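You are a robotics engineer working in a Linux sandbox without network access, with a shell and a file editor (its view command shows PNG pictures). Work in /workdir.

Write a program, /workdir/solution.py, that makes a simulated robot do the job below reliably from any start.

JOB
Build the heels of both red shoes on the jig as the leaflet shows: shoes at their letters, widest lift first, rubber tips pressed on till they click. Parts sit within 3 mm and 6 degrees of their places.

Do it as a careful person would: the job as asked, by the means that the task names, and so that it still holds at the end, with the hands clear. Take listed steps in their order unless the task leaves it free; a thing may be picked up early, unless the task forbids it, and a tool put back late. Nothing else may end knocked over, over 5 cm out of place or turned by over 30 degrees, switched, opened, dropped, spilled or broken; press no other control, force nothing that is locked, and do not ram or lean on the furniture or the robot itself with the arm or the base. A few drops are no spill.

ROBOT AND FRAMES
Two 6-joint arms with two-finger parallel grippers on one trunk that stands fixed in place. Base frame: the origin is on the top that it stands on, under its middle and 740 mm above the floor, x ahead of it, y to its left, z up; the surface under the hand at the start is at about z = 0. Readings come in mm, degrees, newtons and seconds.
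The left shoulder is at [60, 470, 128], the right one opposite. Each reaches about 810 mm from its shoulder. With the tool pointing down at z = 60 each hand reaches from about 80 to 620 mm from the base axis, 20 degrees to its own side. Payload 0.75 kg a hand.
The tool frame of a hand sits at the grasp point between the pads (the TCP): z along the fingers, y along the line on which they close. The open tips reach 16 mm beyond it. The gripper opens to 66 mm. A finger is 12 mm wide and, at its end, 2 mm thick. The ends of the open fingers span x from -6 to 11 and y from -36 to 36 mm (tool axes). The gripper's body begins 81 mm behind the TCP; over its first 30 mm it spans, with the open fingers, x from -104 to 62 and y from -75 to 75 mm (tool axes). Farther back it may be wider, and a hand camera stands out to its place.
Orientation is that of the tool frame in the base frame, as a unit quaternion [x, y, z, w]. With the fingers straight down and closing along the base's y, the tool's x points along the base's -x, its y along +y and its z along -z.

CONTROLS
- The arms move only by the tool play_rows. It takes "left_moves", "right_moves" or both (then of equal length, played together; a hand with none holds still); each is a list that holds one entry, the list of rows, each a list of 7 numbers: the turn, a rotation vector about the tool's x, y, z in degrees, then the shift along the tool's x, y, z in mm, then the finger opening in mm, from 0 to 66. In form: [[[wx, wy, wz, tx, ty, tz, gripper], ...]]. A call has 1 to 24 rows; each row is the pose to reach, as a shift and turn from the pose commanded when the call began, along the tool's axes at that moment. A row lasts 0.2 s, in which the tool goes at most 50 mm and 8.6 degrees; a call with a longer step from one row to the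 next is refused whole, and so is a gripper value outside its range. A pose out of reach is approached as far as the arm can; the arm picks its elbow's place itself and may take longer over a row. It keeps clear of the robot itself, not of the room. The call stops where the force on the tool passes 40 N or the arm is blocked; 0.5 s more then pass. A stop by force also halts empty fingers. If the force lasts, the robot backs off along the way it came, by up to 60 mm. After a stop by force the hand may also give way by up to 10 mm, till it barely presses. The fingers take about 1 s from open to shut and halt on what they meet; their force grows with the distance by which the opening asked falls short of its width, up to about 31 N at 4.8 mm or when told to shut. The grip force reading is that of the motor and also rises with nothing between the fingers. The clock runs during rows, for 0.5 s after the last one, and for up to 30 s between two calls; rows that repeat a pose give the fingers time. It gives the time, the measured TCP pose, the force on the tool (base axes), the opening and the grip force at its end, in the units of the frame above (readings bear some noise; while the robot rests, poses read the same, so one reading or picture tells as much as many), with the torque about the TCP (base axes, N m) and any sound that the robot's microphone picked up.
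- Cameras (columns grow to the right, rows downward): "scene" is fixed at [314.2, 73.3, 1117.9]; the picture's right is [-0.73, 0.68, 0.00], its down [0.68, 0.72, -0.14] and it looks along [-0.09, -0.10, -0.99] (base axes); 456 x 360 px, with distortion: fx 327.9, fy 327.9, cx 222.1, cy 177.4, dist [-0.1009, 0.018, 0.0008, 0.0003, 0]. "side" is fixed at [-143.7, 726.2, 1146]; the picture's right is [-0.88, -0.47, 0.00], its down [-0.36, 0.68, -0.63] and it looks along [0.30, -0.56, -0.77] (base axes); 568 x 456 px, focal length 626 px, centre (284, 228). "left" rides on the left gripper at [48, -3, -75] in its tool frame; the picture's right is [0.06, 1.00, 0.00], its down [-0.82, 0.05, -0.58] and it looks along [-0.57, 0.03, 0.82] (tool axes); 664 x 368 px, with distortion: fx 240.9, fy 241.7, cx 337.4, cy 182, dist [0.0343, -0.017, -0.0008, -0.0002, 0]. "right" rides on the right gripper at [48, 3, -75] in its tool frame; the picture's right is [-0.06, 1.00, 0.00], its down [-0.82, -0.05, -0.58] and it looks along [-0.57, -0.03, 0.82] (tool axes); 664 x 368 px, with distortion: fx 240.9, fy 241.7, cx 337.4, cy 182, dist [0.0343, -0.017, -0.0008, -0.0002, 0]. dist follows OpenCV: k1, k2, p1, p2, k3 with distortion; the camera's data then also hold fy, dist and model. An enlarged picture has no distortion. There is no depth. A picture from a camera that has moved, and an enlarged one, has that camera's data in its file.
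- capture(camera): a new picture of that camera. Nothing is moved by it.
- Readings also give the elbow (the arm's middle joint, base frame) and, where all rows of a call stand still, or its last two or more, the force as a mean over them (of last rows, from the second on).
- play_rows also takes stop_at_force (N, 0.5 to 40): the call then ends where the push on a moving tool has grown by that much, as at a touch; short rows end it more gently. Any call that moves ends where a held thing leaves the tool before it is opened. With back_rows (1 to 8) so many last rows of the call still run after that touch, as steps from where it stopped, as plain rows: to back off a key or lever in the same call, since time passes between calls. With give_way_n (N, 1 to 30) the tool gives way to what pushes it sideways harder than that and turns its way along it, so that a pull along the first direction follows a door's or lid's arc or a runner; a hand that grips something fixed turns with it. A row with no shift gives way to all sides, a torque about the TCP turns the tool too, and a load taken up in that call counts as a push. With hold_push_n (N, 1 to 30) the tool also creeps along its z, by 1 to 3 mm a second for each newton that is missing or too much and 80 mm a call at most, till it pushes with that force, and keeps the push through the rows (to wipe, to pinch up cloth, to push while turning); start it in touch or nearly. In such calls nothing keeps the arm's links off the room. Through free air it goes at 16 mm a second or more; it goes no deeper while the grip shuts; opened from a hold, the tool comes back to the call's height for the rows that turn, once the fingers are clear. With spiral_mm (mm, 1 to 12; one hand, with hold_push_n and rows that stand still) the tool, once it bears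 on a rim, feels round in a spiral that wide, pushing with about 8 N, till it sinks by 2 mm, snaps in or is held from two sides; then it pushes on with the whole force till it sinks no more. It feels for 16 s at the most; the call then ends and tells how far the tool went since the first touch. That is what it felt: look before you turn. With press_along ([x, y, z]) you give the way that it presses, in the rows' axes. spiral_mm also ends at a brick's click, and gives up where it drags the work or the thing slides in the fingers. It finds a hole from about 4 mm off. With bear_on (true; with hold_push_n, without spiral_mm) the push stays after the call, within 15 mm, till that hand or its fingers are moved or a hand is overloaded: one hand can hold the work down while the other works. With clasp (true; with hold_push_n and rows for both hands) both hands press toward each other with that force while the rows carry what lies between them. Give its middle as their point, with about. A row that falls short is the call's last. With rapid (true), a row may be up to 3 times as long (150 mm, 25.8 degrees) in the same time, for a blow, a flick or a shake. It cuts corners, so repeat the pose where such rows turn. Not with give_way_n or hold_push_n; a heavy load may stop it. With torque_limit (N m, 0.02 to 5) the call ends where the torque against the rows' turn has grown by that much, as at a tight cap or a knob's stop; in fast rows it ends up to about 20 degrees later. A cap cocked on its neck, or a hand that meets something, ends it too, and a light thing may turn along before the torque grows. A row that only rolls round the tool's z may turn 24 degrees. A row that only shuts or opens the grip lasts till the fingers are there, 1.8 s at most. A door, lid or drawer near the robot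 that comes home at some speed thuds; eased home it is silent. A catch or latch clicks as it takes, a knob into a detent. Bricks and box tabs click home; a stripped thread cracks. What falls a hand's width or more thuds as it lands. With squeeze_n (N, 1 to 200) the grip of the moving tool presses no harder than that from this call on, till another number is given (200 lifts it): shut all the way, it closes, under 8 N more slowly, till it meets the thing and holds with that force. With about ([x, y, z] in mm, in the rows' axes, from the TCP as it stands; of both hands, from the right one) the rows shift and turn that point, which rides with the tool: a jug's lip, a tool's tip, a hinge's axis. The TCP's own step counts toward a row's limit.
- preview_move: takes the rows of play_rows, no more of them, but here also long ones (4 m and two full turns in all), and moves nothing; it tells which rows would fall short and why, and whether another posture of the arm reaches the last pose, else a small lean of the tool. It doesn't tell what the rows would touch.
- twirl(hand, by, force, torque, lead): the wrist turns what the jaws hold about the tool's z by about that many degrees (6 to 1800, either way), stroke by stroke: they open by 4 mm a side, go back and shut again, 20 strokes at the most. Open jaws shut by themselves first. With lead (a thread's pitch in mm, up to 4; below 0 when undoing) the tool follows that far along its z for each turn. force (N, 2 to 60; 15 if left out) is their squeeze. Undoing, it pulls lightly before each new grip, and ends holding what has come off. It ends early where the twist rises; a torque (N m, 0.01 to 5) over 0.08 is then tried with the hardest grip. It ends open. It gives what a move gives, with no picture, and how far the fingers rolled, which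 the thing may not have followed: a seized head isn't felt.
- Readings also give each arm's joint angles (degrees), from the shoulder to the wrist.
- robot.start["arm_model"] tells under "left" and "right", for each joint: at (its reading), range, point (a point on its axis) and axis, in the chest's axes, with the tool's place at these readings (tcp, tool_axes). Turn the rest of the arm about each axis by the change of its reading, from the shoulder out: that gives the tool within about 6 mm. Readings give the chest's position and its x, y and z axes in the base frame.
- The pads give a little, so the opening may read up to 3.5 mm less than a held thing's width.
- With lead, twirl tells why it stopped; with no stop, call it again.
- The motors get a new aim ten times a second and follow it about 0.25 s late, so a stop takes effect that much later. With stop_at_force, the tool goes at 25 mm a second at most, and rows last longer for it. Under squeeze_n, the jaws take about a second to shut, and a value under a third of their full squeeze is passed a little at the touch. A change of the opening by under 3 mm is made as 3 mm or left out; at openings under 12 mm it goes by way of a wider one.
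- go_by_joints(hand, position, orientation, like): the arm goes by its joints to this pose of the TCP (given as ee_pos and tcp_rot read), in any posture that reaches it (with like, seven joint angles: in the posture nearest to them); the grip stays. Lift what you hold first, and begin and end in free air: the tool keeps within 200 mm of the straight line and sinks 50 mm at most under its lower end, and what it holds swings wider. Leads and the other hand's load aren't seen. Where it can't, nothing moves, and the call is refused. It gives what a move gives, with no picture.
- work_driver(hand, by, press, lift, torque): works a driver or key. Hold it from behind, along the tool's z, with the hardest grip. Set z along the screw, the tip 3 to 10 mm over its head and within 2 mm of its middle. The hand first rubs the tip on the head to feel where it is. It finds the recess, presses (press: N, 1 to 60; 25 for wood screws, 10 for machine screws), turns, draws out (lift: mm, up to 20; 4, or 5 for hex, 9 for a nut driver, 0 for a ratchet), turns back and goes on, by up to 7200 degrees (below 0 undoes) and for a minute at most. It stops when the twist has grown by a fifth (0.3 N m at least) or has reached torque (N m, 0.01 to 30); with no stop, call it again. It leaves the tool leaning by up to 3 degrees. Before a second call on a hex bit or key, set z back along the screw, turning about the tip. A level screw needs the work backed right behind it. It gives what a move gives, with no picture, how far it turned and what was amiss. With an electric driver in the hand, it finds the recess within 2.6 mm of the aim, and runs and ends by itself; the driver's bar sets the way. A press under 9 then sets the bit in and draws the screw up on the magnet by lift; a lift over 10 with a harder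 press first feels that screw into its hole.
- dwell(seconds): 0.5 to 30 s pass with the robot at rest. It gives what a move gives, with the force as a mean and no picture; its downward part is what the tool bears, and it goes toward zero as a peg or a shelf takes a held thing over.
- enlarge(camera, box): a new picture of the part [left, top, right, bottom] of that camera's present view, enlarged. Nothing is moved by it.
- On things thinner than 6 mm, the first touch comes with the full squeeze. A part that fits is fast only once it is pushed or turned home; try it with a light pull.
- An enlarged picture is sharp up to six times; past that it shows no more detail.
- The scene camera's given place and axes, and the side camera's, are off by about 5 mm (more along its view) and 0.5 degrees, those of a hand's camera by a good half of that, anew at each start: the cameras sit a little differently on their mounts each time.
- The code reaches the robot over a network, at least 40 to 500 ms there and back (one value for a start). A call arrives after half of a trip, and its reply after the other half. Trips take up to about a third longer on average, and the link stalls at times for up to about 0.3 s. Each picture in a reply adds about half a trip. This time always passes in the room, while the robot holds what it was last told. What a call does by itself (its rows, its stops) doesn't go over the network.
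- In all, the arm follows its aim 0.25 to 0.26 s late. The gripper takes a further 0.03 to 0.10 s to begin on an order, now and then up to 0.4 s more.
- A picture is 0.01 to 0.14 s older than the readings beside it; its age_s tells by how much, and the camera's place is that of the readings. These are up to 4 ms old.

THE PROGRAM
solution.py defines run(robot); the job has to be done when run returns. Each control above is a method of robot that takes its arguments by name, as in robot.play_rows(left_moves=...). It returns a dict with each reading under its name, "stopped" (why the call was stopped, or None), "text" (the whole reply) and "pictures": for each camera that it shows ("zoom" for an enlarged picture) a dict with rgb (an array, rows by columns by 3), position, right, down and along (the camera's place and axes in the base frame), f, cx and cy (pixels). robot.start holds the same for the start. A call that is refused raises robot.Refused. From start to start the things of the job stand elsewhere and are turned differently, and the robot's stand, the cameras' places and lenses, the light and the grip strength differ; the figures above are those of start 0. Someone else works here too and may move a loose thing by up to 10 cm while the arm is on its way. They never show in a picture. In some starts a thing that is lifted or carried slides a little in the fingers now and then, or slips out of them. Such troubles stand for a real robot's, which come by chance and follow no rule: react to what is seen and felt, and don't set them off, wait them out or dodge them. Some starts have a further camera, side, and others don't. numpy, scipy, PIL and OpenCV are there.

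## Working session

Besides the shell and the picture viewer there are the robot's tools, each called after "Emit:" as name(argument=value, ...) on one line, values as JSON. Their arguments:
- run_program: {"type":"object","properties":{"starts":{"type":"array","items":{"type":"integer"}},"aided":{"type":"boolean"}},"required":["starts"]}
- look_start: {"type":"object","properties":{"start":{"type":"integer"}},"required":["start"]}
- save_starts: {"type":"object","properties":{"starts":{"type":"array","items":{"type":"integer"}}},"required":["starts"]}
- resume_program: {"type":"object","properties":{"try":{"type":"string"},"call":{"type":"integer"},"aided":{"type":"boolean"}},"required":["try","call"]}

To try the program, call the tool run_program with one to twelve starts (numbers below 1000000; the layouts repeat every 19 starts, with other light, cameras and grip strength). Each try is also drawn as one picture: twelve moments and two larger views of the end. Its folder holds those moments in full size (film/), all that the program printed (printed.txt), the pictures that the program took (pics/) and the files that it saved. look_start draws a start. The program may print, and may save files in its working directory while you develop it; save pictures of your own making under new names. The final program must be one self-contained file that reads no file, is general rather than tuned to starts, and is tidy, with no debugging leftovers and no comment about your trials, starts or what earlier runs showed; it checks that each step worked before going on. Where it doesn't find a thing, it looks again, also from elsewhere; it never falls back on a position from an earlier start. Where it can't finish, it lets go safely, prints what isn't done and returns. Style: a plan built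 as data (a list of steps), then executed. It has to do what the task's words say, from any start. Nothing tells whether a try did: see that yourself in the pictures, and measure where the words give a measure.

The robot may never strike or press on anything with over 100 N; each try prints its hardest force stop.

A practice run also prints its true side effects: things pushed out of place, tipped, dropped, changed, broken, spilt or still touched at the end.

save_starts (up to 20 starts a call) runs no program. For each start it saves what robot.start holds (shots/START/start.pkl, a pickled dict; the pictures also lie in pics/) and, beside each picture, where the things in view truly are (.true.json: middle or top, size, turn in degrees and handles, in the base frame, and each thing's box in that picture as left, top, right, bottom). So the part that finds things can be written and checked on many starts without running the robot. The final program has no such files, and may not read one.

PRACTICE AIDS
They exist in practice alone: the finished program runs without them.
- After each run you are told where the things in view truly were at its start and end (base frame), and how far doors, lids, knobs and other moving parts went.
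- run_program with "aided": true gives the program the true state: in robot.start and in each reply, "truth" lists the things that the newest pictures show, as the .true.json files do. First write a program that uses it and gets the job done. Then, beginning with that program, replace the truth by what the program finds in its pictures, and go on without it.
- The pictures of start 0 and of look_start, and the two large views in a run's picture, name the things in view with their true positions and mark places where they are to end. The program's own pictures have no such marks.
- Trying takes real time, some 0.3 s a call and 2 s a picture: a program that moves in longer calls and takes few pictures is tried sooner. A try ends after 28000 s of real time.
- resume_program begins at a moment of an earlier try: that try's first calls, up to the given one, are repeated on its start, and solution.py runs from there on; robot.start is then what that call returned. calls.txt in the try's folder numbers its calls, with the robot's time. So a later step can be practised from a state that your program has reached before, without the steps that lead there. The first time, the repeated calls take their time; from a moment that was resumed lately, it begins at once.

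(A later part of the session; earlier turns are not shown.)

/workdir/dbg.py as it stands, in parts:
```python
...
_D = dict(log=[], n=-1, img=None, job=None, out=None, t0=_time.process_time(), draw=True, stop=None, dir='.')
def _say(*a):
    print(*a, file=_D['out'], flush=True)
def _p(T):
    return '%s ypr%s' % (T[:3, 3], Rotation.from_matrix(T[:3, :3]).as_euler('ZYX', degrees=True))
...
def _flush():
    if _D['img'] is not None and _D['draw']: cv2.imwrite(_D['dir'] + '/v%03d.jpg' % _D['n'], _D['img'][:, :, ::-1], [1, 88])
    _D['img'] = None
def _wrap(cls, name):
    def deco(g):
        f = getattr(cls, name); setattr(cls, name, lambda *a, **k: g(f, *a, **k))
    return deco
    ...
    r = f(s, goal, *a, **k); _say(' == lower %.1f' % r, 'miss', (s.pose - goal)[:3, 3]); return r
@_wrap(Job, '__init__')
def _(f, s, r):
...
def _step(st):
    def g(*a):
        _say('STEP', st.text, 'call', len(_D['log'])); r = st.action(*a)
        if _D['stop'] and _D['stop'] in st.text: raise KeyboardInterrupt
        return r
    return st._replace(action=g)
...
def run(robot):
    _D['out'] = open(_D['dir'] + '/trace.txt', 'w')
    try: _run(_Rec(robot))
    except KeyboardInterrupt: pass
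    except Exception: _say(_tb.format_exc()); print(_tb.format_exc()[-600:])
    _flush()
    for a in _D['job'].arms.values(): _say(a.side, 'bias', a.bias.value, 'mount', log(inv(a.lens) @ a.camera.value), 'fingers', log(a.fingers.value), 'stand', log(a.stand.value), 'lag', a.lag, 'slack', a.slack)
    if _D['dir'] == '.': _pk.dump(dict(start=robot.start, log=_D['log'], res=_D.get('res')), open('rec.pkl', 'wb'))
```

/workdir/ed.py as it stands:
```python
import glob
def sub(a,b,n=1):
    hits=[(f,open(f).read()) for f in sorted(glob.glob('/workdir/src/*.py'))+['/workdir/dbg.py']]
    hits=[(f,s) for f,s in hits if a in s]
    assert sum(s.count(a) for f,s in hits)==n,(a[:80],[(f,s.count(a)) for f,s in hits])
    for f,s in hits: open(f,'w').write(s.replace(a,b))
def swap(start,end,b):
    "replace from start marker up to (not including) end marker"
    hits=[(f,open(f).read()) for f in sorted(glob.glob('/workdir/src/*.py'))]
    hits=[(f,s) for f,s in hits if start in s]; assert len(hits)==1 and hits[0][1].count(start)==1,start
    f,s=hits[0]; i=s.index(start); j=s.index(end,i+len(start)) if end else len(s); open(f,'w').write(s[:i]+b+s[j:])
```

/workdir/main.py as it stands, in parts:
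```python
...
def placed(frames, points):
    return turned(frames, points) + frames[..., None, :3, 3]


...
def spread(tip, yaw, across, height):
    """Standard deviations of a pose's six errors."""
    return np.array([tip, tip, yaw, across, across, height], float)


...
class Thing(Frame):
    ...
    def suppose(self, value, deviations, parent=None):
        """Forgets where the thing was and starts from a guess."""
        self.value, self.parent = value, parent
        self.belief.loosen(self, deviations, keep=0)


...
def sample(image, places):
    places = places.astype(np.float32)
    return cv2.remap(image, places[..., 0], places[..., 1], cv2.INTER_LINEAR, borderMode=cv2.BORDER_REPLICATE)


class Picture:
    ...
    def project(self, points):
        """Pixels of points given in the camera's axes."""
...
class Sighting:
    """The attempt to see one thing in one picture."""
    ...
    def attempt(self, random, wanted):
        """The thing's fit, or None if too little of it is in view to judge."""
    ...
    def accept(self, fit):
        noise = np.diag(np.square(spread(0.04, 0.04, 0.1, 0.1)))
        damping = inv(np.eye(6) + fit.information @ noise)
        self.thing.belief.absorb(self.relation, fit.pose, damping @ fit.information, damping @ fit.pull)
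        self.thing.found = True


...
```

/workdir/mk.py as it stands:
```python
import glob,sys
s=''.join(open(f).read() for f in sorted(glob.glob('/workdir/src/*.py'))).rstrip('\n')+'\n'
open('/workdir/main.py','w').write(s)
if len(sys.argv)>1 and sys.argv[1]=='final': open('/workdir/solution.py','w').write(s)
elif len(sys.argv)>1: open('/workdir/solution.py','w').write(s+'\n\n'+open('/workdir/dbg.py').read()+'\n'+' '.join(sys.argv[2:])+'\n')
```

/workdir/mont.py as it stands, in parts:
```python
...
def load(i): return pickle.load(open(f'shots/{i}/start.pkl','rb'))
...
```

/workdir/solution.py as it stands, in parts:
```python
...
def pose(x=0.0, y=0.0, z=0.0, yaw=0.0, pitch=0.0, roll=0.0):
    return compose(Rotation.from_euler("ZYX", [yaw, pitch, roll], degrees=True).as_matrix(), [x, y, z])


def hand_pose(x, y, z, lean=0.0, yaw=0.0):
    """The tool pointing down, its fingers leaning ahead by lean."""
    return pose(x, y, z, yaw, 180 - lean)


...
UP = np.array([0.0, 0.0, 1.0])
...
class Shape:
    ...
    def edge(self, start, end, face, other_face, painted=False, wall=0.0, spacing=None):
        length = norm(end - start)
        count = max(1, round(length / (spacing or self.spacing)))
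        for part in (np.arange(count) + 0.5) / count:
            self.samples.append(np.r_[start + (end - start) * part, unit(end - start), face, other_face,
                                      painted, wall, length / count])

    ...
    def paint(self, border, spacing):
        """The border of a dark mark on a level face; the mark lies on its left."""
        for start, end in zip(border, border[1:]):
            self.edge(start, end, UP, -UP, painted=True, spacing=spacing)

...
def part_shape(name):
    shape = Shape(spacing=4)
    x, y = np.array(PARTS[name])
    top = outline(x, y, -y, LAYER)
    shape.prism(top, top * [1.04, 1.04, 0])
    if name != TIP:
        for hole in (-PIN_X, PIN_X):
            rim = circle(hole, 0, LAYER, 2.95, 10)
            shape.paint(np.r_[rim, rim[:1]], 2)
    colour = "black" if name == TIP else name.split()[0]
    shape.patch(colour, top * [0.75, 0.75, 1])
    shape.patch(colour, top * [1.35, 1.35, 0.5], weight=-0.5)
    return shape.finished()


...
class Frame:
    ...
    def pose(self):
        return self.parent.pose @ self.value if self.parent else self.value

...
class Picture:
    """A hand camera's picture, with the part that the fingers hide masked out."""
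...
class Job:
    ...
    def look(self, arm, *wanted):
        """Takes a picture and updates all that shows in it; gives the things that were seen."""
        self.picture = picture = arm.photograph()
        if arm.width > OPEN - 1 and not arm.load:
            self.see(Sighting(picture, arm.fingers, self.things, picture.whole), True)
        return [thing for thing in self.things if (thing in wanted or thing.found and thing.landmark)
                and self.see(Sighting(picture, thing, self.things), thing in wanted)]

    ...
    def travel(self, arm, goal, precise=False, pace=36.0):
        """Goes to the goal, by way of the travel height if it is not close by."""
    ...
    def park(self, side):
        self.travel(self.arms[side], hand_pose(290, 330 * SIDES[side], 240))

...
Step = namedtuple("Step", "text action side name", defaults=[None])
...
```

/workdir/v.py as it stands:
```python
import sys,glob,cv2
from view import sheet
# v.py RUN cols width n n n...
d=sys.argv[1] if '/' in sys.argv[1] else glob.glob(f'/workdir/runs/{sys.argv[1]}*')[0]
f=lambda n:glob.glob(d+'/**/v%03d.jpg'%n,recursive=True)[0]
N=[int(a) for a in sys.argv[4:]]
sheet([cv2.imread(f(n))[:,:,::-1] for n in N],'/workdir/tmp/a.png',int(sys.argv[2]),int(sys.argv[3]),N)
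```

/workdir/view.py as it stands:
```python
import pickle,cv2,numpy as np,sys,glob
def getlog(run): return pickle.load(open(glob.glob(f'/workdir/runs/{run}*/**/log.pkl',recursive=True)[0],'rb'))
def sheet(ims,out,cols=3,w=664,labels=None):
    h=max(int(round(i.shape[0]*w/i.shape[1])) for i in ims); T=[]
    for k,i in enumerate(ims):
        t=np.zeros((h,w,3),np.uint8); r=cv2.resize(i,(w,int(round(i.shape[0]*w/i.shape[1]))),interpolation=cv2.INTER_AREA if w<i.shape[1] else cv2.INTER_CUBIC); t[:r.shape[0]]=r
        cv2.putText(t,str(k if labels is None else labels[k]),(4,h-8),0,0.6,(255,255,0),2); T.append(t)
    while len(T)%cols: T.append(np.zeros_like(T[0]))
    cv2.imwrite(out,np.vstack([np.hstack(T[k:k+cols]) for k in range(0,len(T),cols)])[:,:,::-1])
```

View /workdir/tmp/a.png

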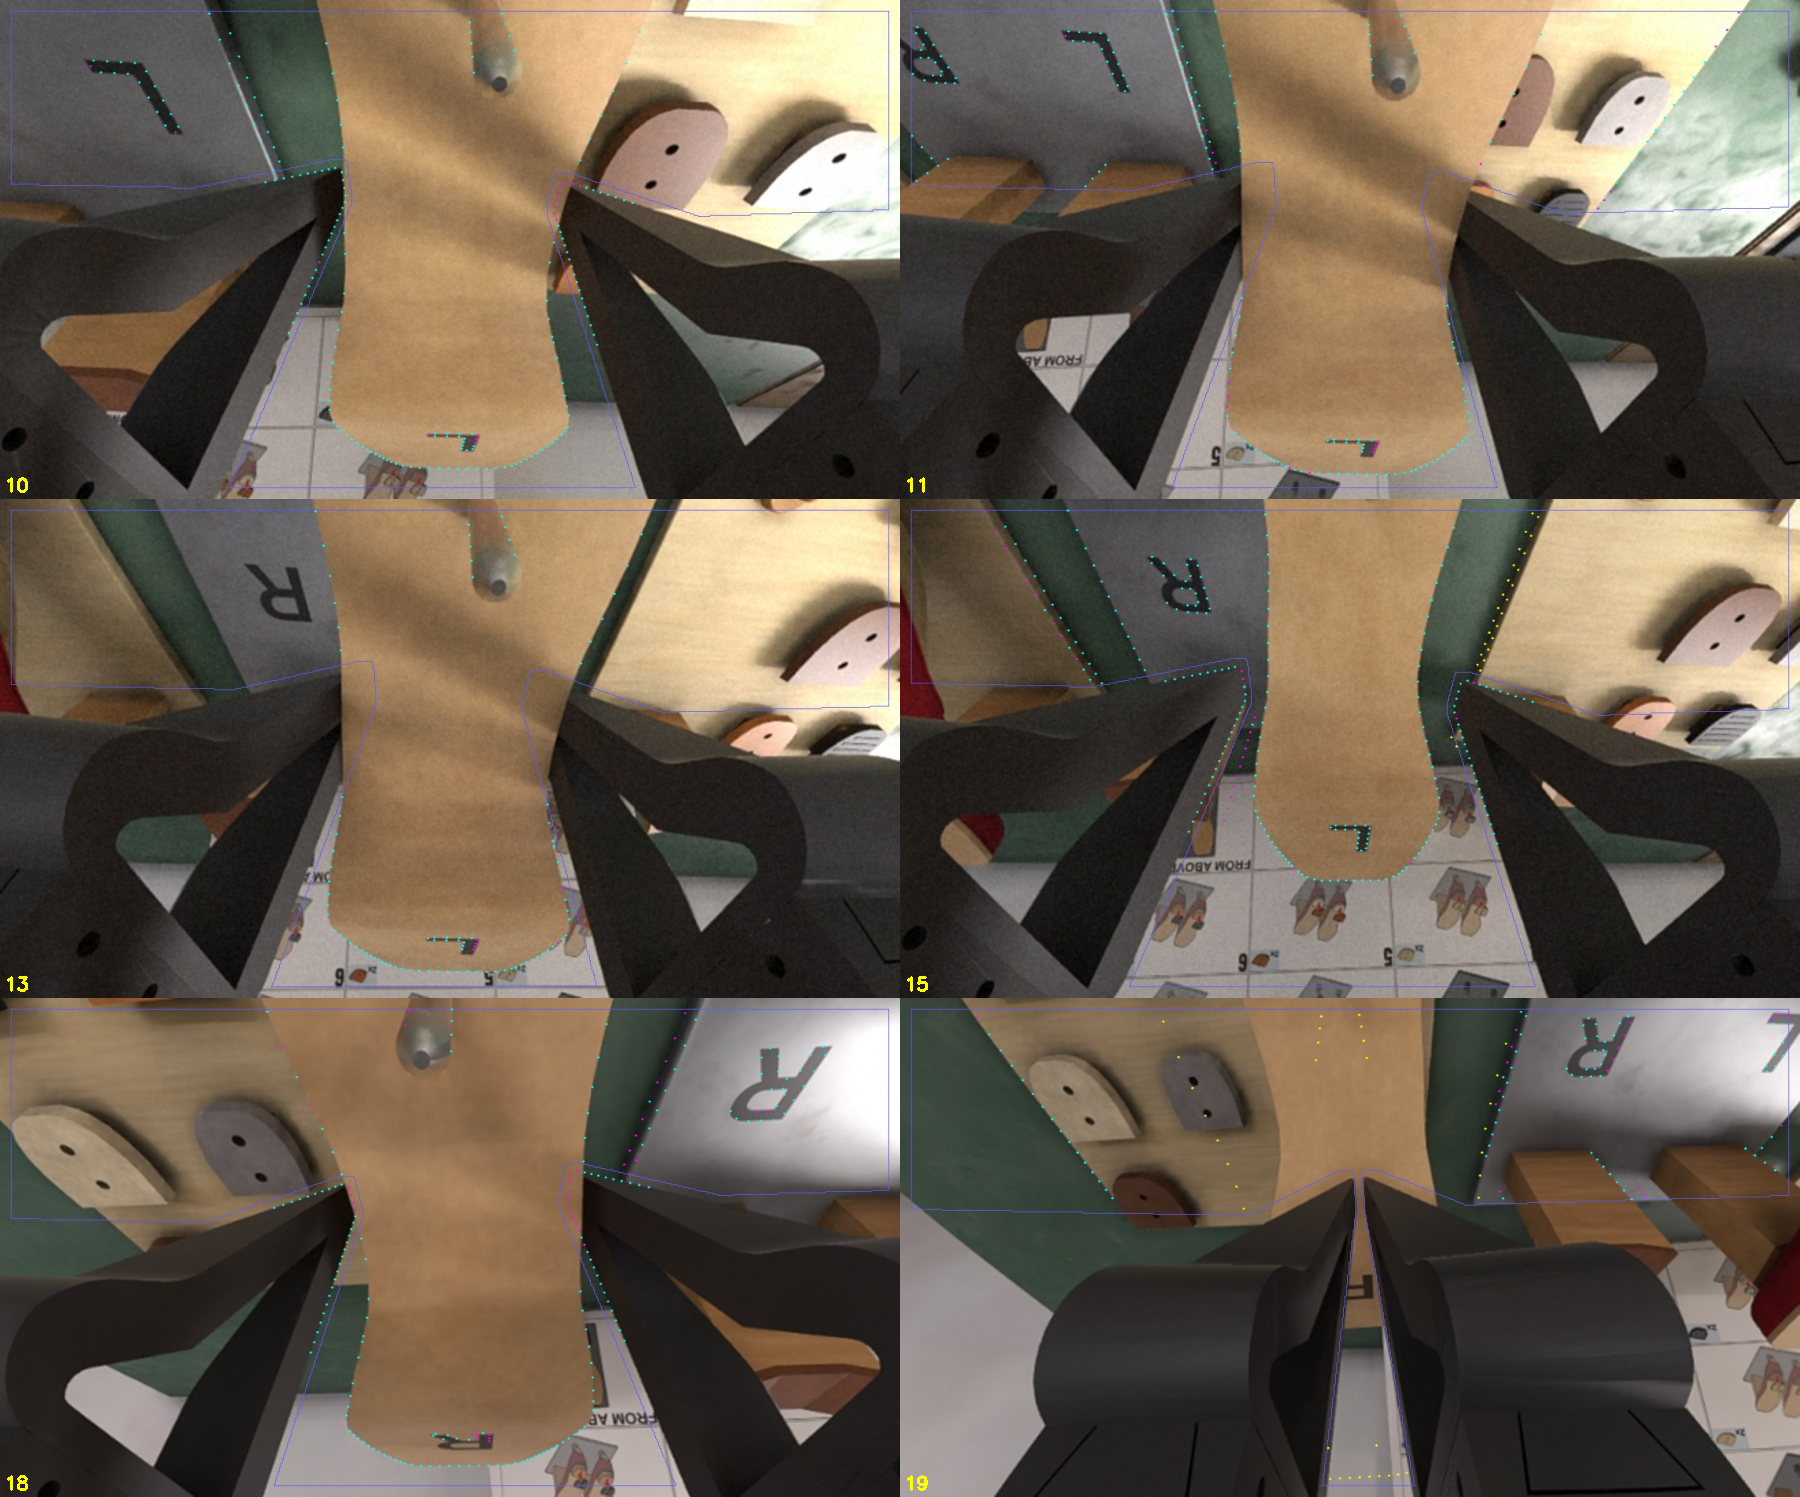

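```bash
cd /workdir && python v.py 012 2 760 20 24 26 27 31 32
```

```text
(no output)
```

View /workdir/tmp/a.png

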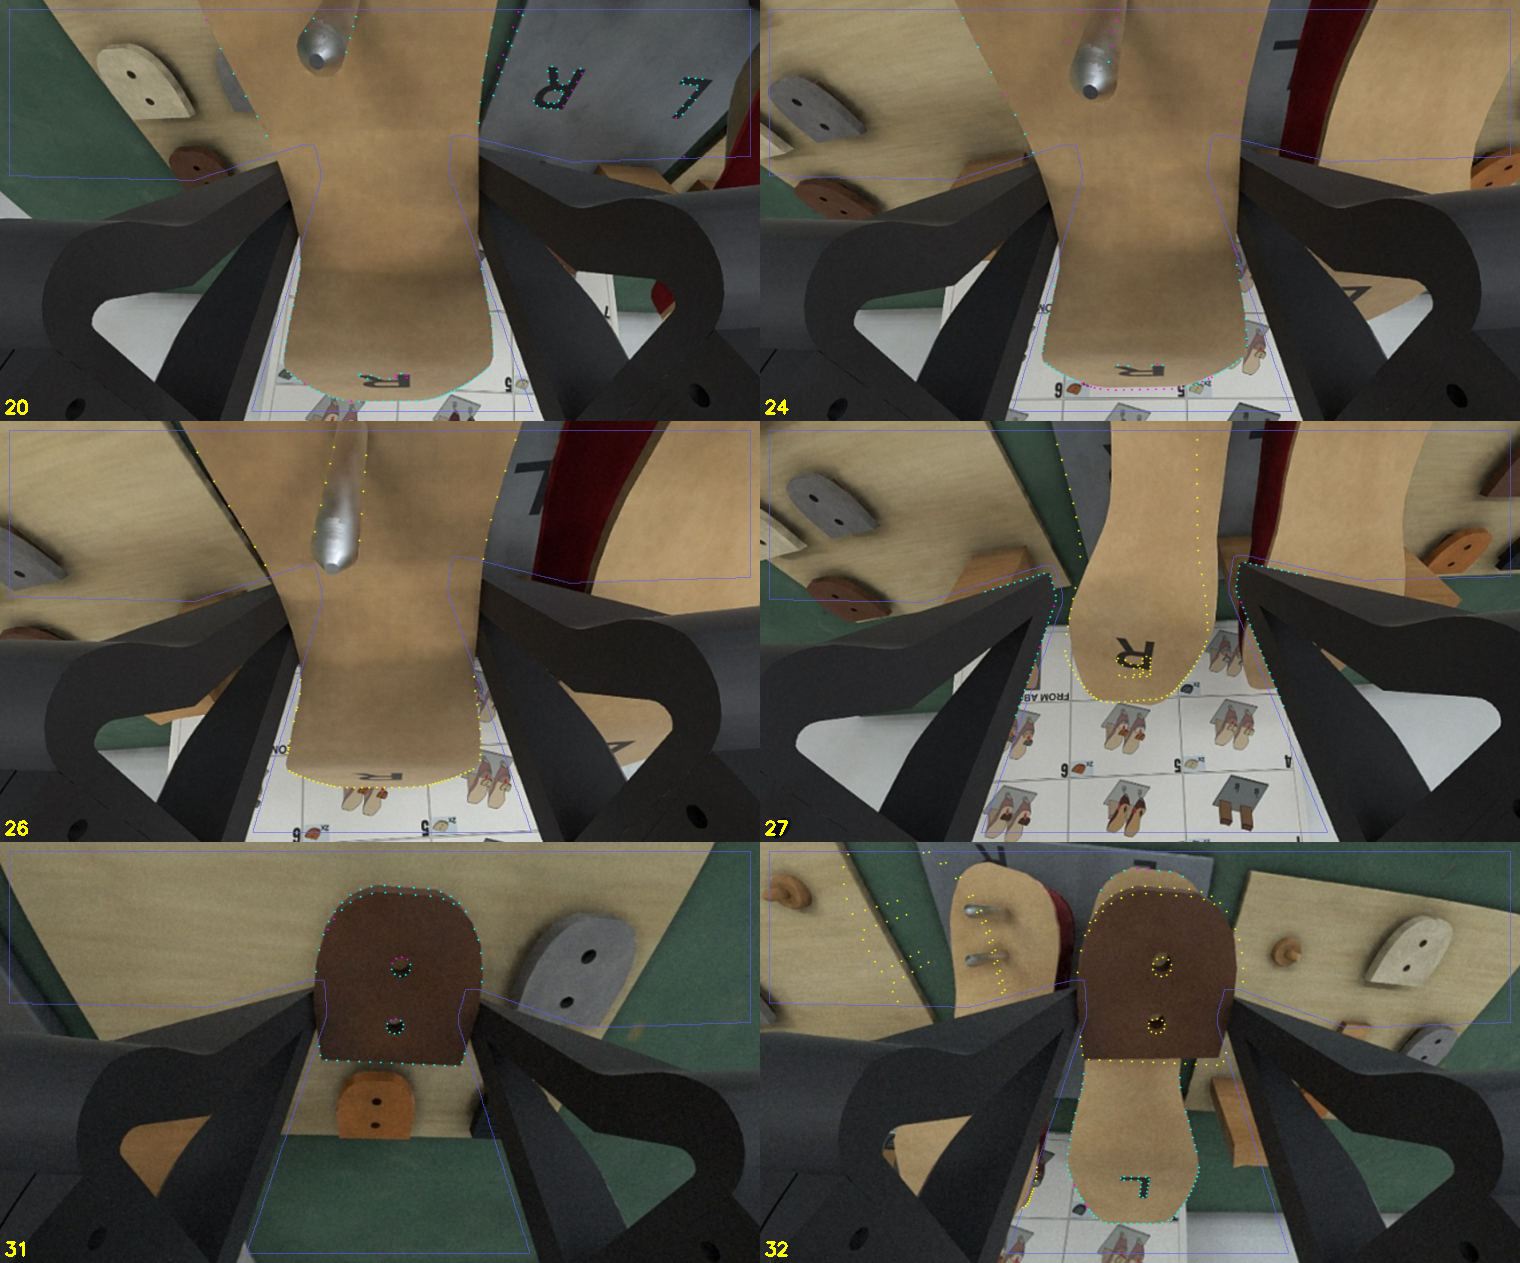

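```bash
cd /workdir && cat > z.py <<'E'
import sys,glob,cv2,pickle,numpy as np
from view import sheet
# z.py RUN cols w  n:x0,y0,x1,y1 ...   raw crops
R=pickle.load(open(glob.glob(f'/workdir/runs/{sys.argv[1]}*/rec.pkl')[0],'rb'))
P=[r['pictures'][kw['camera']]['rgb'] for k,kw,r in R['log'] if k=='capture']
ims=[];L=[]
for a in sys.argv[4:]:
    n,_,b=a.partition(':'); im=P[int(n)]
    if b: x0,y0,x1,y1=map(int,b.split(',')); im=im[y0:y1,x0:x1]
    ims.append(np.uint8(255*(im/255.)**0.7)); L.append(n)
sheet(ims,'/workdir/tmp/a.png',int(sys.argv[2]),int(sys.argv[3]),L)
E
python z.py 012 3 560 28:290,60,410,180 30:250,20,450,220 31:250,20,450,220
```

```text
(no output)
```

View /workdir/tmp/a.png

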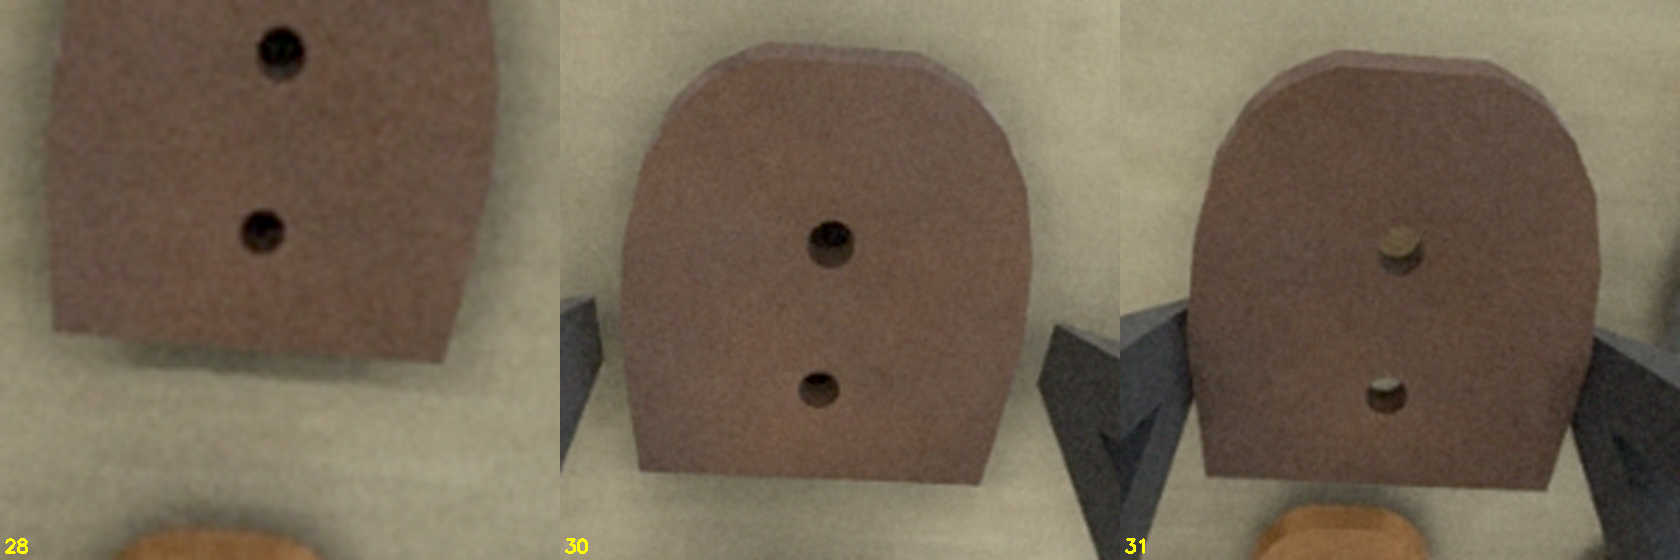

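```bash
cd /workdir && python - <<'E'
from ed import *
sub('''            shape.paint(np.r_[rim, rim[:1]], 2)''','''            for start, end in zip(rim, np.roll(rim, -1, axis=0)):
                shape.edge(start, end, UP, -UP)''')
sub('''@_wrap(Job, '__init__')''','''def _snap(j):
    B = j.belief.blocks; A = list(j.arms.values()); N = B + A
    ix = lambda o: None if o is None else [k for k, b in enumerate(N) if b is o][0]
    return dict(cov=j.belief.cov.astype(np.float32), blocks=[(b.value.copy(), ix(getattr(b, 'parent', None)), getattr(b, 'found', None)) for b in B],
                arms=[(a.angles.copy(), a.reading.copy(), a.remainder.copy(), a.width, ix(a.load)) for a in A])
def _restore(j, S):
    B = j.belief.blocks; A = list(j.arms.values()); N = B + A; j.belief.cov = S['cov'].astype(float)
    for b, (v, p, f) in zip(B, S['blocks']):
        b.value = v.copy()
        if isinstance(b, Frame): b.parent = None if p is None else N[p]
        if f is not None: b.found = f
    for a, (q, r, m, w, l) in zip(A, S['arms']): a.angles, a.reading, a.remainder, a.width, a.load = q, r, m, w, None if l is None else N[l]
@_wrap(Job, 'look')
def _(f, s, arm, *w, **k):
    a = _snap(s); n = _D['n'] + 1
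    try: return f(s, arm, *w, **k)
    finally: _D.setdefault('snaps', {})[n] = (arm.side, [t.name for t in w], a, _snap(s))
@_wrap(Job, '__init__')''')
sub("res=_D.get('res'))","res=_D.get('res'), snaps=_D.get('snaps'))")
E
cat > off.py <<'E'
"offline access to recorded looks:  O=Off('012'); j=O.at(n) (before look n) / O.at(n,True) (after); O.picture(n)"
import glob,pickle,sys,os,io,types,numpy as np,cv2
src=''.join(open(f).read() for f in sorted(glob.glob('/workdir/src/*.py')))+'\n\n'+open('/workdir/dbg.py').read()
M=types.ModuleType('prog'); sys.modules['prog']=M; exec(compile(src,'/workdir/tmp/prog.py','exec'),M.__dict__); open('/workdir/tmp/prog.py','w').write(src)
M._D.update(out=sys.stdout,dir='/workdir/tmp/off'); os.makedirs('/workdir/tmp/off',exist_ok=True)
def quiet(on=True): M._D['out']=open(os.devnull,'w') if on else sys.stdout
class Off:
    Refused=RuntimeError
    def __init__(s,run):
        s.dir=glob.glob(f'/workdir/runs/{run}*')[0]; R=pickle.load(open(s.dir+'/rec.pkl','rb')); s.R=R; s.start=R['start']; s.snaps=R.get('snaps') or {}
        s.caps=[(k,kw,r) for k,kw,r in R['log'] if k=='capture']; s.job=M.Job(s)
    def capture(s,camera):
        M._D['log'].append(s.caps[s.n]); M._D['log'][:]=M._D['log'][-1:]; return s.caps[s.n][2]
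    def at(s,n,after=False):
        M._flush(); s.n=n; M._D['n']=n-1; side,w,a,b=s.snaps[n]; M._restore(s.job,b if after else a); s.arm=s.job.arms[side]; s.T={t.name:t for t in s.job.things}; s.wanted=[s.T[x] for x in w]; return s.job
    def picture(s,n):
        s.at(n,True); s.job.picture=M.Picture(s.caps[n][2]['pictures'][s.arm.side],s.arm.camera,s.arm.fingers,s.arm.width); s.job.picture.n=n
        M._D['img']=cv2.resize(s.rgb(n),None,fx=2,fy=2,interpolation=cv2.INTER_CUBIC); M._D['n']=n; return s.job.picture
    def rgb(s,n): k,kw,r=s.caps[n]; return r['pictures'][kw['camera']]['rgb']
    def truth(s,n): return s.caps[n][2].get('truth')
E
cat > ex1.py <<'E'
def _explore(job, side):
    arm = job.arms['right']
    t = [t for t in job.arms['right'].robot.start['truth'] if t['name'] == 'right red shoe'][0]
    c = np.array(t['centre']); _say(t)
    c[:2] += job.jig.pose[:2, 3] - [t for t in arm.robot.start['truth'] if t['name'] == 'heeling jig'][0]['centre'][:2]
    for dx, dy, z, lean, yaw in ((-50, 0, 230, 0, 0), (-60, -80, 200, 10, 45), (0, -90, 180, 15, 90), (70, -60, 190, 10, 130), (-90, 0, 170, 15, 0), (-60, 70, 190, 0, -40), (20, 50, 190, -10, -80), (0, 0, 170, -15, 0), (0, 0, 170, -15, 90)):
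        job.travel(arm, hand_pose(c[0] + dx, c[1] + dy, z, lean, yaw)); job.look(arm)
    job.park('right')
PLAN = PLAN[:2] + [PLAN[3], _step(Step('explore', _explore, 'right'))]
E
python mk.py dev && cat ex1.py >> solution.py; python - <<'E'
import pickle,glob
R=pickle.load(open(glob.glob('/workdir/runs/012*/rec.pkl')[0],'rb'))
print(type(R['start']['truth'])); print(R['start']['truth'][:2] if isinstance(R['start']['truth'],list) else list(R['start']['truth'].items())[:2])
E
```

```text
<class 'list'>
[{'name': 'heeling jig', 'centre': [330.0, 75.0, 59.0], 'size': [200.0, 240.0, 118.0], 'yaw': -90.0, 'tilt': 0, 'foot_top_z': [0.0, 118.0]}, {'name': 'left red shoe', 'centre': [343.0, 246.0, 73.0], 'size': [226.0, 80.0, 114.0], 'yaw': -2.0, 'tilt': 0, 'foot_top_z': [16.0, 130.0]}]
```

Emit:
run_program(starts=[2,17,5], aided=true)

```text
start 2: the program ran to its end; ended at 67 s after 32 calls; force stops 0; side effects: none; picture: runs/013_start2/film.png
truly, at the start (base frame, mm): heeling jig middle [330.0, 75.0, 59.0], turned -90.0 degrees; left red shoe middle [314.0, 243.0, 67.0], turned -1.0 degrees; brown heel lift middle [338.0, 357.0, 20.0], turned 0.0 degrees; cream heel lift middle [253.0, 357.0, 20.0], turned 0.0 degrees; orange heel lift middle [423.0, 357.0, 20.0], turned 0.0 degrees; grey heel lift middle [338.0, 439.0, 20.0], turned 0.0 degrees; right red shoe middle [303.0, -77.0, 33.0], turned -147.0 degrees; brown heel lift middle [449.0, -287.0, 20.0], turned -2.0 degrees; cream heel lift middle [364.0, -285.0, 20.0], turned -2.0 degrees; orange heel lift middle [281.0, -200.0, 20.0], turned -2.0 degrees; grey heel lift middle [366.0, -203.0, 20.0], turned -2.0 degrees; rubber heel tip middle [423.0, 439.0, 20.0], turned 0.0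 degrees; rubber heel tip middle [279.0, -282.0, 20.0], turned -2.0 degrees; right heel parts board middle [368.0, -191.0, 51.0], turned -92.0 degrees; left heel parts board middle [340.0, 345.0, 51.0], turned -90.0 degrees; leaflet middle [636.0, 131.0, 133.0], turned -93.0 degrees
truly, at the end (base frame, mm): heeling jig middle [330.0, 75.0, 59.0], turned -90.0 degrees; left red shoe middle [314.0, 243.0, 67.0], turned -1.0 degrees; brown heel lift middle [338.0, 357.0, 20.0], turned 0.0 degrees; cream heel lift middle [253.0, 357.0, 20.0], turned 0.0 degrees; orange heel lift middle [423.0, 357.0, 20.0], turned 0.0 degrees; grey heel lift middle [338.0, 439.0, 20.0], turned 0.0 degrees; right red shoe middle [303.0, -77.0, 33.0], turned -147.0 degrees; brown heel lift middle [449.0, -287.0, 20.0], turned -2.0 degrees; cream heel lift middle [364.0, -285.0, 20.0], turned -2.0 degrees; orange heel lift middle [281.0, -200.0, 20.0], turned -2.0 degrees; grey heel lift middle [366.0, -203.0, 20.0], turned -2.0 degrees; rubber heel tip middle [423.0, 439.0, 20.0], turned 0.0 degrees; rubber heel tip middle [279.0, -282.0, 20.0], turned -2.0 degrees; left heel parts board middle [340.0, 345.0, 51.0], turned -90.0 degrees; right heel parts board middle [368.0, -191.0, 51.0], turned -92.0 degrees; duster middle [264.0, 605.0, 19.0], its own corners [[333.0, 650.0, 1.0], [312.0, 576.0, 18.0], [174.0, 554.0, 1.0], [177.0, 636.0, 11.0]], 24% lying open

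start 17: the program ran to its end; ended at 64 s after 31 calls; force stops 0; side effects: none; picture: runs/013_start17/film.png
truly, at the start (base frame, mm): heeling jig middle [330.0, -25.0, 59.0], turned -90.0 degrees; left red shoe middle [346.0, 168.0, 73.0], turned 3.0 degrees; brown heel lift middle [339.0, 267.0, 20.0], turned 3.0 degrees; cream heel lift middle [254.0, 262.0, 20.0], turned 3.0 degrees; orange heel lift middle [424.0, 271.0, 20.0], turned 3.0 degrees; grey heel lift middle [335.0, 348.0, 20.0], turned 3.0 degrees; right red shoe middle [257.0, -166.0, 29.0], turned -158.0 degrees; brown heel lift middle [421.0, -403.0, 20.0], turned 1.0 degrees; cream heel lift middle [336.0, -404.0, 20.0], turned 1.0 degrees; orange heel lift middle [250.0, -323.0, 20.0], turned 1.0 degrees; grey heel lift middle [335.0, -322.0, 20.0], turned 1.0 degrees; rubber heel tip middle [420.0, 353.0, 20.0], turned 3.0 degrees; rubber heel tip middle [252.0, -405.0, 20.0], turned 1.0 degrees; right heel parts board middle [337.0, -310.0, 51.0], turned -89.0 degrees; duster middle [264.0, 505.0, 19.0], its own corners [[333.0, 550.0, 1.0], [312.0, 476.0, 18.0], [174.0, 454.0, 1.0], [177.0, 536.0, 11.0]], 24% lying open; cork filler middle [425.0, 699.0, 20.0], turned -90.0 degrees
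truly, at the end (base frame, mm): heeling jig middle [330.0, -25.0, 59.0], turned -90.0 degrees; left red shoe middle [346.0, 168.0, 73.0], turned 3.0 degrees; brown heel lift middle [339.0, 267.0, 20.0], turned 3.0 degrees; cream heel lift middle [254.0, 262.0, 20.0], turned 3.0 degrees; orange heel lift middle [424.0, 271.0, 20.0], turned 3.0 degrees; grey heel lift middle [335.0, 348.0, 20.0], turned 3.0 degrees; right red shoe middle [257.0, -166.0, 29.0], turned -158.0 degrees; brown heel lift middle [421.0, -403.0, 20.0], turned 1.0 degrees; cream heel lift middle [336.0, -404.0, 20.0], turned 1.0 degrees; orange heel lift middle [250.0, -323.0, 20.0], turned 1.0 degrees; grey heel lift middle [335.0, -322.0, 20.0], turned 1.0 degrees; rubber heel tip middle [420.0, 353.0, 20.0], turned 3.0 degrees; rubber heel tip middle [252.0, -405.0, 20.0], turned 1.0 degrees; right heel parts board middle [337.0, -310.0, 51.0], turned -89.0 degrees; left heel parts board middle [342.0, 255.0, 51.0], turned -87.0 degrees; duster middle [264.0, 505.0, 19.0], its own corners [[333.0, 550.0, 1.0], [312.0, 476.0, 18.0], [174.0, 454.0, 1.0], [177.0, 536.0, 11.0]], 24% lying open

start 5: the program ran to its end; ended at 78 s after 32 calls; force stops 0; side effects: none; picture: runs/013_start5/film.png
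truly, at the start (base frame, mm): heeling jig middle [330.0, 75.0, 59.0], turned -90.0 degrees; left red shoe middle [339.0, 266.0, 73.0], turned -1.0 degrees; brown heel lift middle [339.0, 366.0, 20.0], turned -1.0 degrees; cream heel lift middle [254.0, 368.0, 20.0], turned -1.0 degrees; orange heel lift middle [424.0, 364.0, 20.0], turned -1.0 degrees; grey heel lift middle [341.0, 448.0, 20.0], turned -1.0 degrees; right red shoe middle [305.0, -87.0, 36.0], turned 10.0 degrees; brown heel lift middle [460.0, -279.0, 20.0], turned 3.0 degrees; cream heel lift middle [376.0, -284.0, 20.0], turned 3.0 degrees; orange heel lift middle [286.0, -207.0, 20.0], turned 3.0 degrees; grey heel lift middle [371.0, -202.0, 20.0], turned 3.0 degrees; rubber heel tip middle [427.0, 446.0, 20.0], turned -1.0 degrees; rubber heel tip middle [291.0, -288.0, 20.0], turned 3.0 degrees; right heel parts board middle [372.0, -190.0, 51.0], turned -87.0 degrees; left heel parts board middle [341.0, 354.0, 51.0], turned -91.0 degrees; leaflet middle [639.0, -2.0, 133.0], turned -89.0 degrees
truly, at the end (base frame, mm): heeling jig middle [330.0, 75.0, 59.0], turned -90.0 degrees; left red shoe middle [339.0, 266.0, 73.0], turned -1.0 degrees; brown heel lift middle [339.0, 366.0, 20.0], turned -1.0 degrees; cream heel lift middle [254.0, 368.0, 20.0], turned -1.0 degrees; orange heel lift middle [424.0, 364.0, 20.0], turned -1.0 degrees; grey heel lift middle [341.0, 448.0, 20.0], turned -1.0 degrees; right red shoe middle [305.0, -87.0, 36.0], turned 10.0 degrees; brown heel lift middle [460.0, -279.0, 20.0], turned 3.0 degrees; cream heel lift middle [376.0, -284.0, 20.0], turned 3.0 degrees; orange heel lift middle [286.0, -207.0, 20.0], turned 3.0 degrees; grey heel lift middle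 [371.0, -202.0, 20.0], turned 3.0 degrees; rubber heel tip middle [427.0, 446.0, 20.0], turned -1.0 degrees; rubber heel tip middle [291.0, -288.0, 20.0], turned 3.0 degrees; left heel parts board middle [341.0, 354.0, 51.0], turned -91.0 degrees; right heel parts board middle [372.0, -190.0, 51.0], turned -87.0 degrees; duster middle [264.0, 605.0, 19.0], its own corners [[333.0, 650.0, 1.0], [312.0, 576.0, 18.0], [174.0, 554.0, 1.0], [177.0, 636.0, 11.0]], 24% lying open
```

```bash
cd /workdir && for s in 2 17 5; do grep -c '^PIC' runs/013_start$s/trace.txt; done; python - <<'E'
from off import *
from view import sheet
ims=[];L=[]
for s in (2,17,5):
    O=Off(f'013_start{s}'); n=len(O.caps)
    for k in (0,1,2,3):
        ims.append(O.rgb(n-9+k)[:260,110:560]); L.append(f'{s}:{n-9+k}')
sheet(ims,'tmp/a.png',4,480,L)
E
```

```text
13
13
13
```

View /workdir/tmp/a.png

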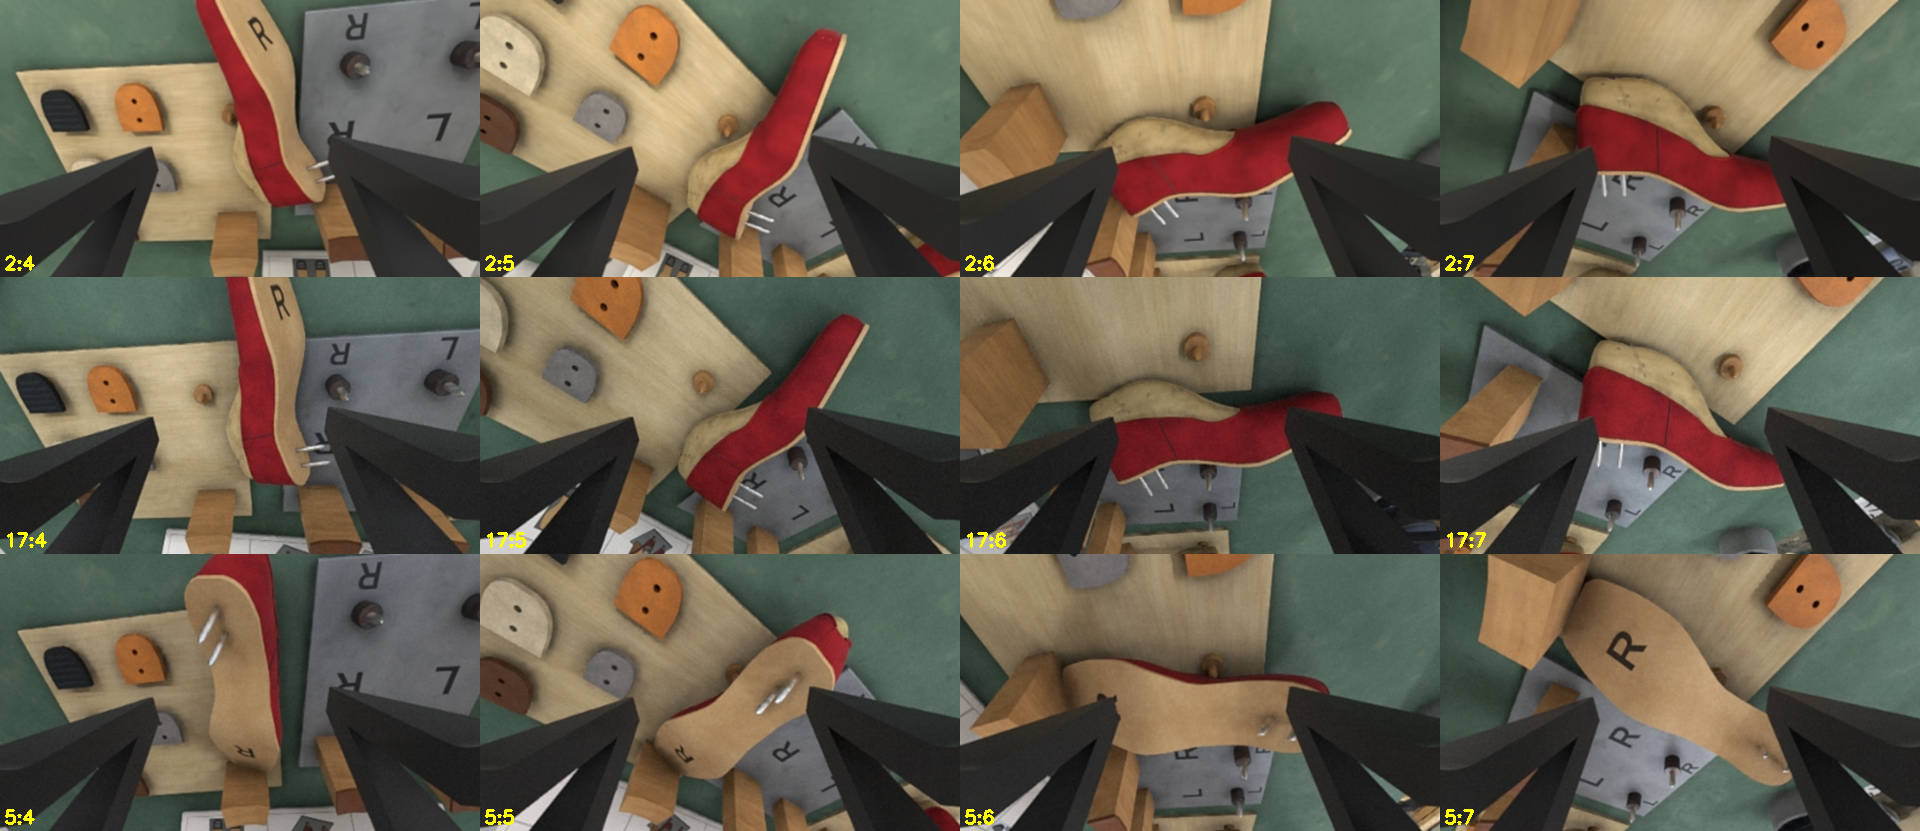

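```bash
cd /workdir && cat > t10.py <<'E'
from off import *
from view import sheet
quiet(); out={}
for s,(c,yaw,pitch,roll) in {2:((303,-77,33),-147,0,68),17:((257,-166,29),-158,0,66),5:((305,-87,36),10,33,10)}.items():
    O=Off(f'013_start{s}'); j=O.at(12,True); jig=j.jig.pose; tj=M.pose(330,{17:-25}.get(s,75))
    G=jig@M.inv(tj)@M.pose(*c,yaw,pitch,roll)@M.pose(-83.5,0.9,23); cov=None
    for n in (9,8,4,11,10,5,6,7,12):
        p=O.picture(n); sh=O.T['right shoe']
        sh.suppose(G,M.spread(6,6,8,8) if cov is None else M.spread(1,1,1.5,1.5))
        S=M.Sighting(p,sh,[]); f=S.attempt(j.random,True)
        if f is not None and f.support>.6 and f.count>60:
            S.accept(f); G=sh.value; cov=1
        print(s,n,None if f is None else (f.count,round(f.support,2)),M._p(tj@M.inv(jig)@G))
    out[s]=(G,jig,tj)
print(O.job.arms['right'].limits)
pickle.dump(out,open('tmp/fallen.pkl','wb'))
E
python t10.py
```

```text
2 9 (131, np.float64(0.99)) [361.6 -13.3  46.8] ypr[-146.8    2.4   68.5]
2 8 (131, np.float64(0.96)) [361.5 -13.8  45.9] ypr[-146.7    2.8   68.1]
2 4 (147, np.float64(0.95)) [361.2 -14.5  47.3] ypr[-146.7    2.9   68. ]
2 11 (116, np.float64(0.9)) [361.  -15.3  47.5] ypr[-146.9    2.8   68. ]
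2 10 (126, np.float64(0.87)) [361.4 -14.7  45.9] ypr[-146.9    2.5   68.4]
2 5 (99, np.float64(0.92)) [361.3 -14.8  46.2] ypr[-146.7    2.5   68.3]
2 6 (51, np.float64(0.82)) [361.3 -14.8  46.2] ypr[-146.7    2.5   68.3]
2 7 (45, np.float64(0.87)) [361.3 -14.8  46.2] ypr[-146.7    2.5   68.3]
2 12 (143, np.float64(0.84)) [361.4 -14.8  47. ] ypr[-146.9    3.1   68.1]
17 9 (150, np.float64(0.95)) [ 324.5 -116.6   51.3] ypr[-157.9    7.9   65.5]
17 8 (141, np.float64(0.89)) [ 324.5 -116.8   51.4] ypr[-157.7    8.4   65.4]
17 4 (151, np.float64(0.95)) [ 324.5 -116.7   52. ] ypr[-157.7    8.3   65.4]
17 11 (124, np.float64(0.84)) [ 324.3 -117.2   52.1] ypr[-157.7    8.3   65.3]
17 10 (147, np.float64(0.94)) [ 324.5 -116.9   51.5] ypr[-157.6    7.9   65.5]
17 5 (80, np.float64(0.89)) [ 324.8 -116.1   49.8] ypr[-158.     8.8   65.1]
17 6 (51, np.float64(0.84)) [ 324.8 -116.1   49.8] ypr[-158.     8.8   65.1]
17 7 (49, np.float64(0.94)) [ 324.8 -116.1   49.8] ypr[-158.     8.8   65.1]
17 12 (113, np.float64(0.89)) [ 324.7 -117.    52.5] ypr[-157.7    8.5   65.3]
5 9 (115, np.float64(0.52)) [ 248.8 -100.1  100.6] ypr[10. 33. 10.]
5 8 (119, np.float64(0.82)) [ 241.  -109.6   94.9] ypr[10.  26.9 24.9]
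5 4 (151, np.float64(0.79)) [ 241.4 -109.8   94.4] ypr[10.6 26.8 25.1]
5 11 (127, np.float64(0.78)) [ 241.2 -109.8   93.7] ypr[10.5 26.  25.7]
5 10 (101, np.float64(0.76)) [ 241.7 -108.6   93.7] ypr[10.3 26.7 24.6]
5 5 (140, np.float64(0.89)) [ 241.8 -108.4   93.5] ypr[10.1 26.4 24. ]
5 6 (81, np.float64(0.9)) [ 242.1 -108.4   91.8] ypr[ 9.8 26.5 23.3]
5 7 (127, np.float64(0.89)) [ 242.5 -108.7   91.4] ypr[10.1 27.  23.3]
5 12 (115, np.float64(0.89)) [ 242.6 -108.4   91.9] ypr[10.3 26.9 24.7]
[[-173. -102.    9. -173. -103. -173.]
 [ 173.   68.  176.  173.  124.  173.]]
```

```bash
cd /workdir && cat > t11.py <<'E'
from off import *
from view import sheet
quiet(); F=pickle.load(open('tmp/fallen.pkl','rb')); ims=[];L=[]
for s,n in ((17,7),(17,6),(2,7),(2,6)):
    O=Off(f'013_start{s}'); p=O.picture(n); sh=O.T['right shoe']; sh.suppose(F[s][0],M.spread(.5,.5,1.5,1.5)); S=M.Sighting(p,sh,[]); f=S.attempt(O.job.random,True)
    T=f.pose; eye=M.inv(T)[:3,3]; print(s,n,eye)
    zs,xs=np.mgrid[50:-95:-.25,-45:210:.25]; P=np.stack([xs,0*xs,zs],-1)
    im=M.sample(O.rgb(n).astype(np.float32),p.project(M.placed(T,P))).clip(0,255).astype(np.uint8).copy()
    for x in range(-40,210,20): cv2.line(im,((x+45)*4,0),((x+45)*4,600),(255,255,0),1); cv2.putText(im,str(x),((x+45)*4+2,14),0,.45,(0,255,255))
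    for z in range(-80,50,20): cv2.line(im,(0,(50-z)*4),(1100,(50-z)*4),(255,255,0),1); cv2.putText(im,str(z),(0,(50-z)*4-2),0,.45,(0,255,255))
    ims.append(im);L.append(f'{s}:{n}')
sheet(ims,'tmp/a.png',2,850,L)
E
python t11.py
```

```text
17 7 [ -7.3 248.8 -59.7]
17 6 [111.7 254.3 -64. ]
2 7 [ 42.5 246.7 -70.7]
2 6 [166.6 235.4 -62.7]
```

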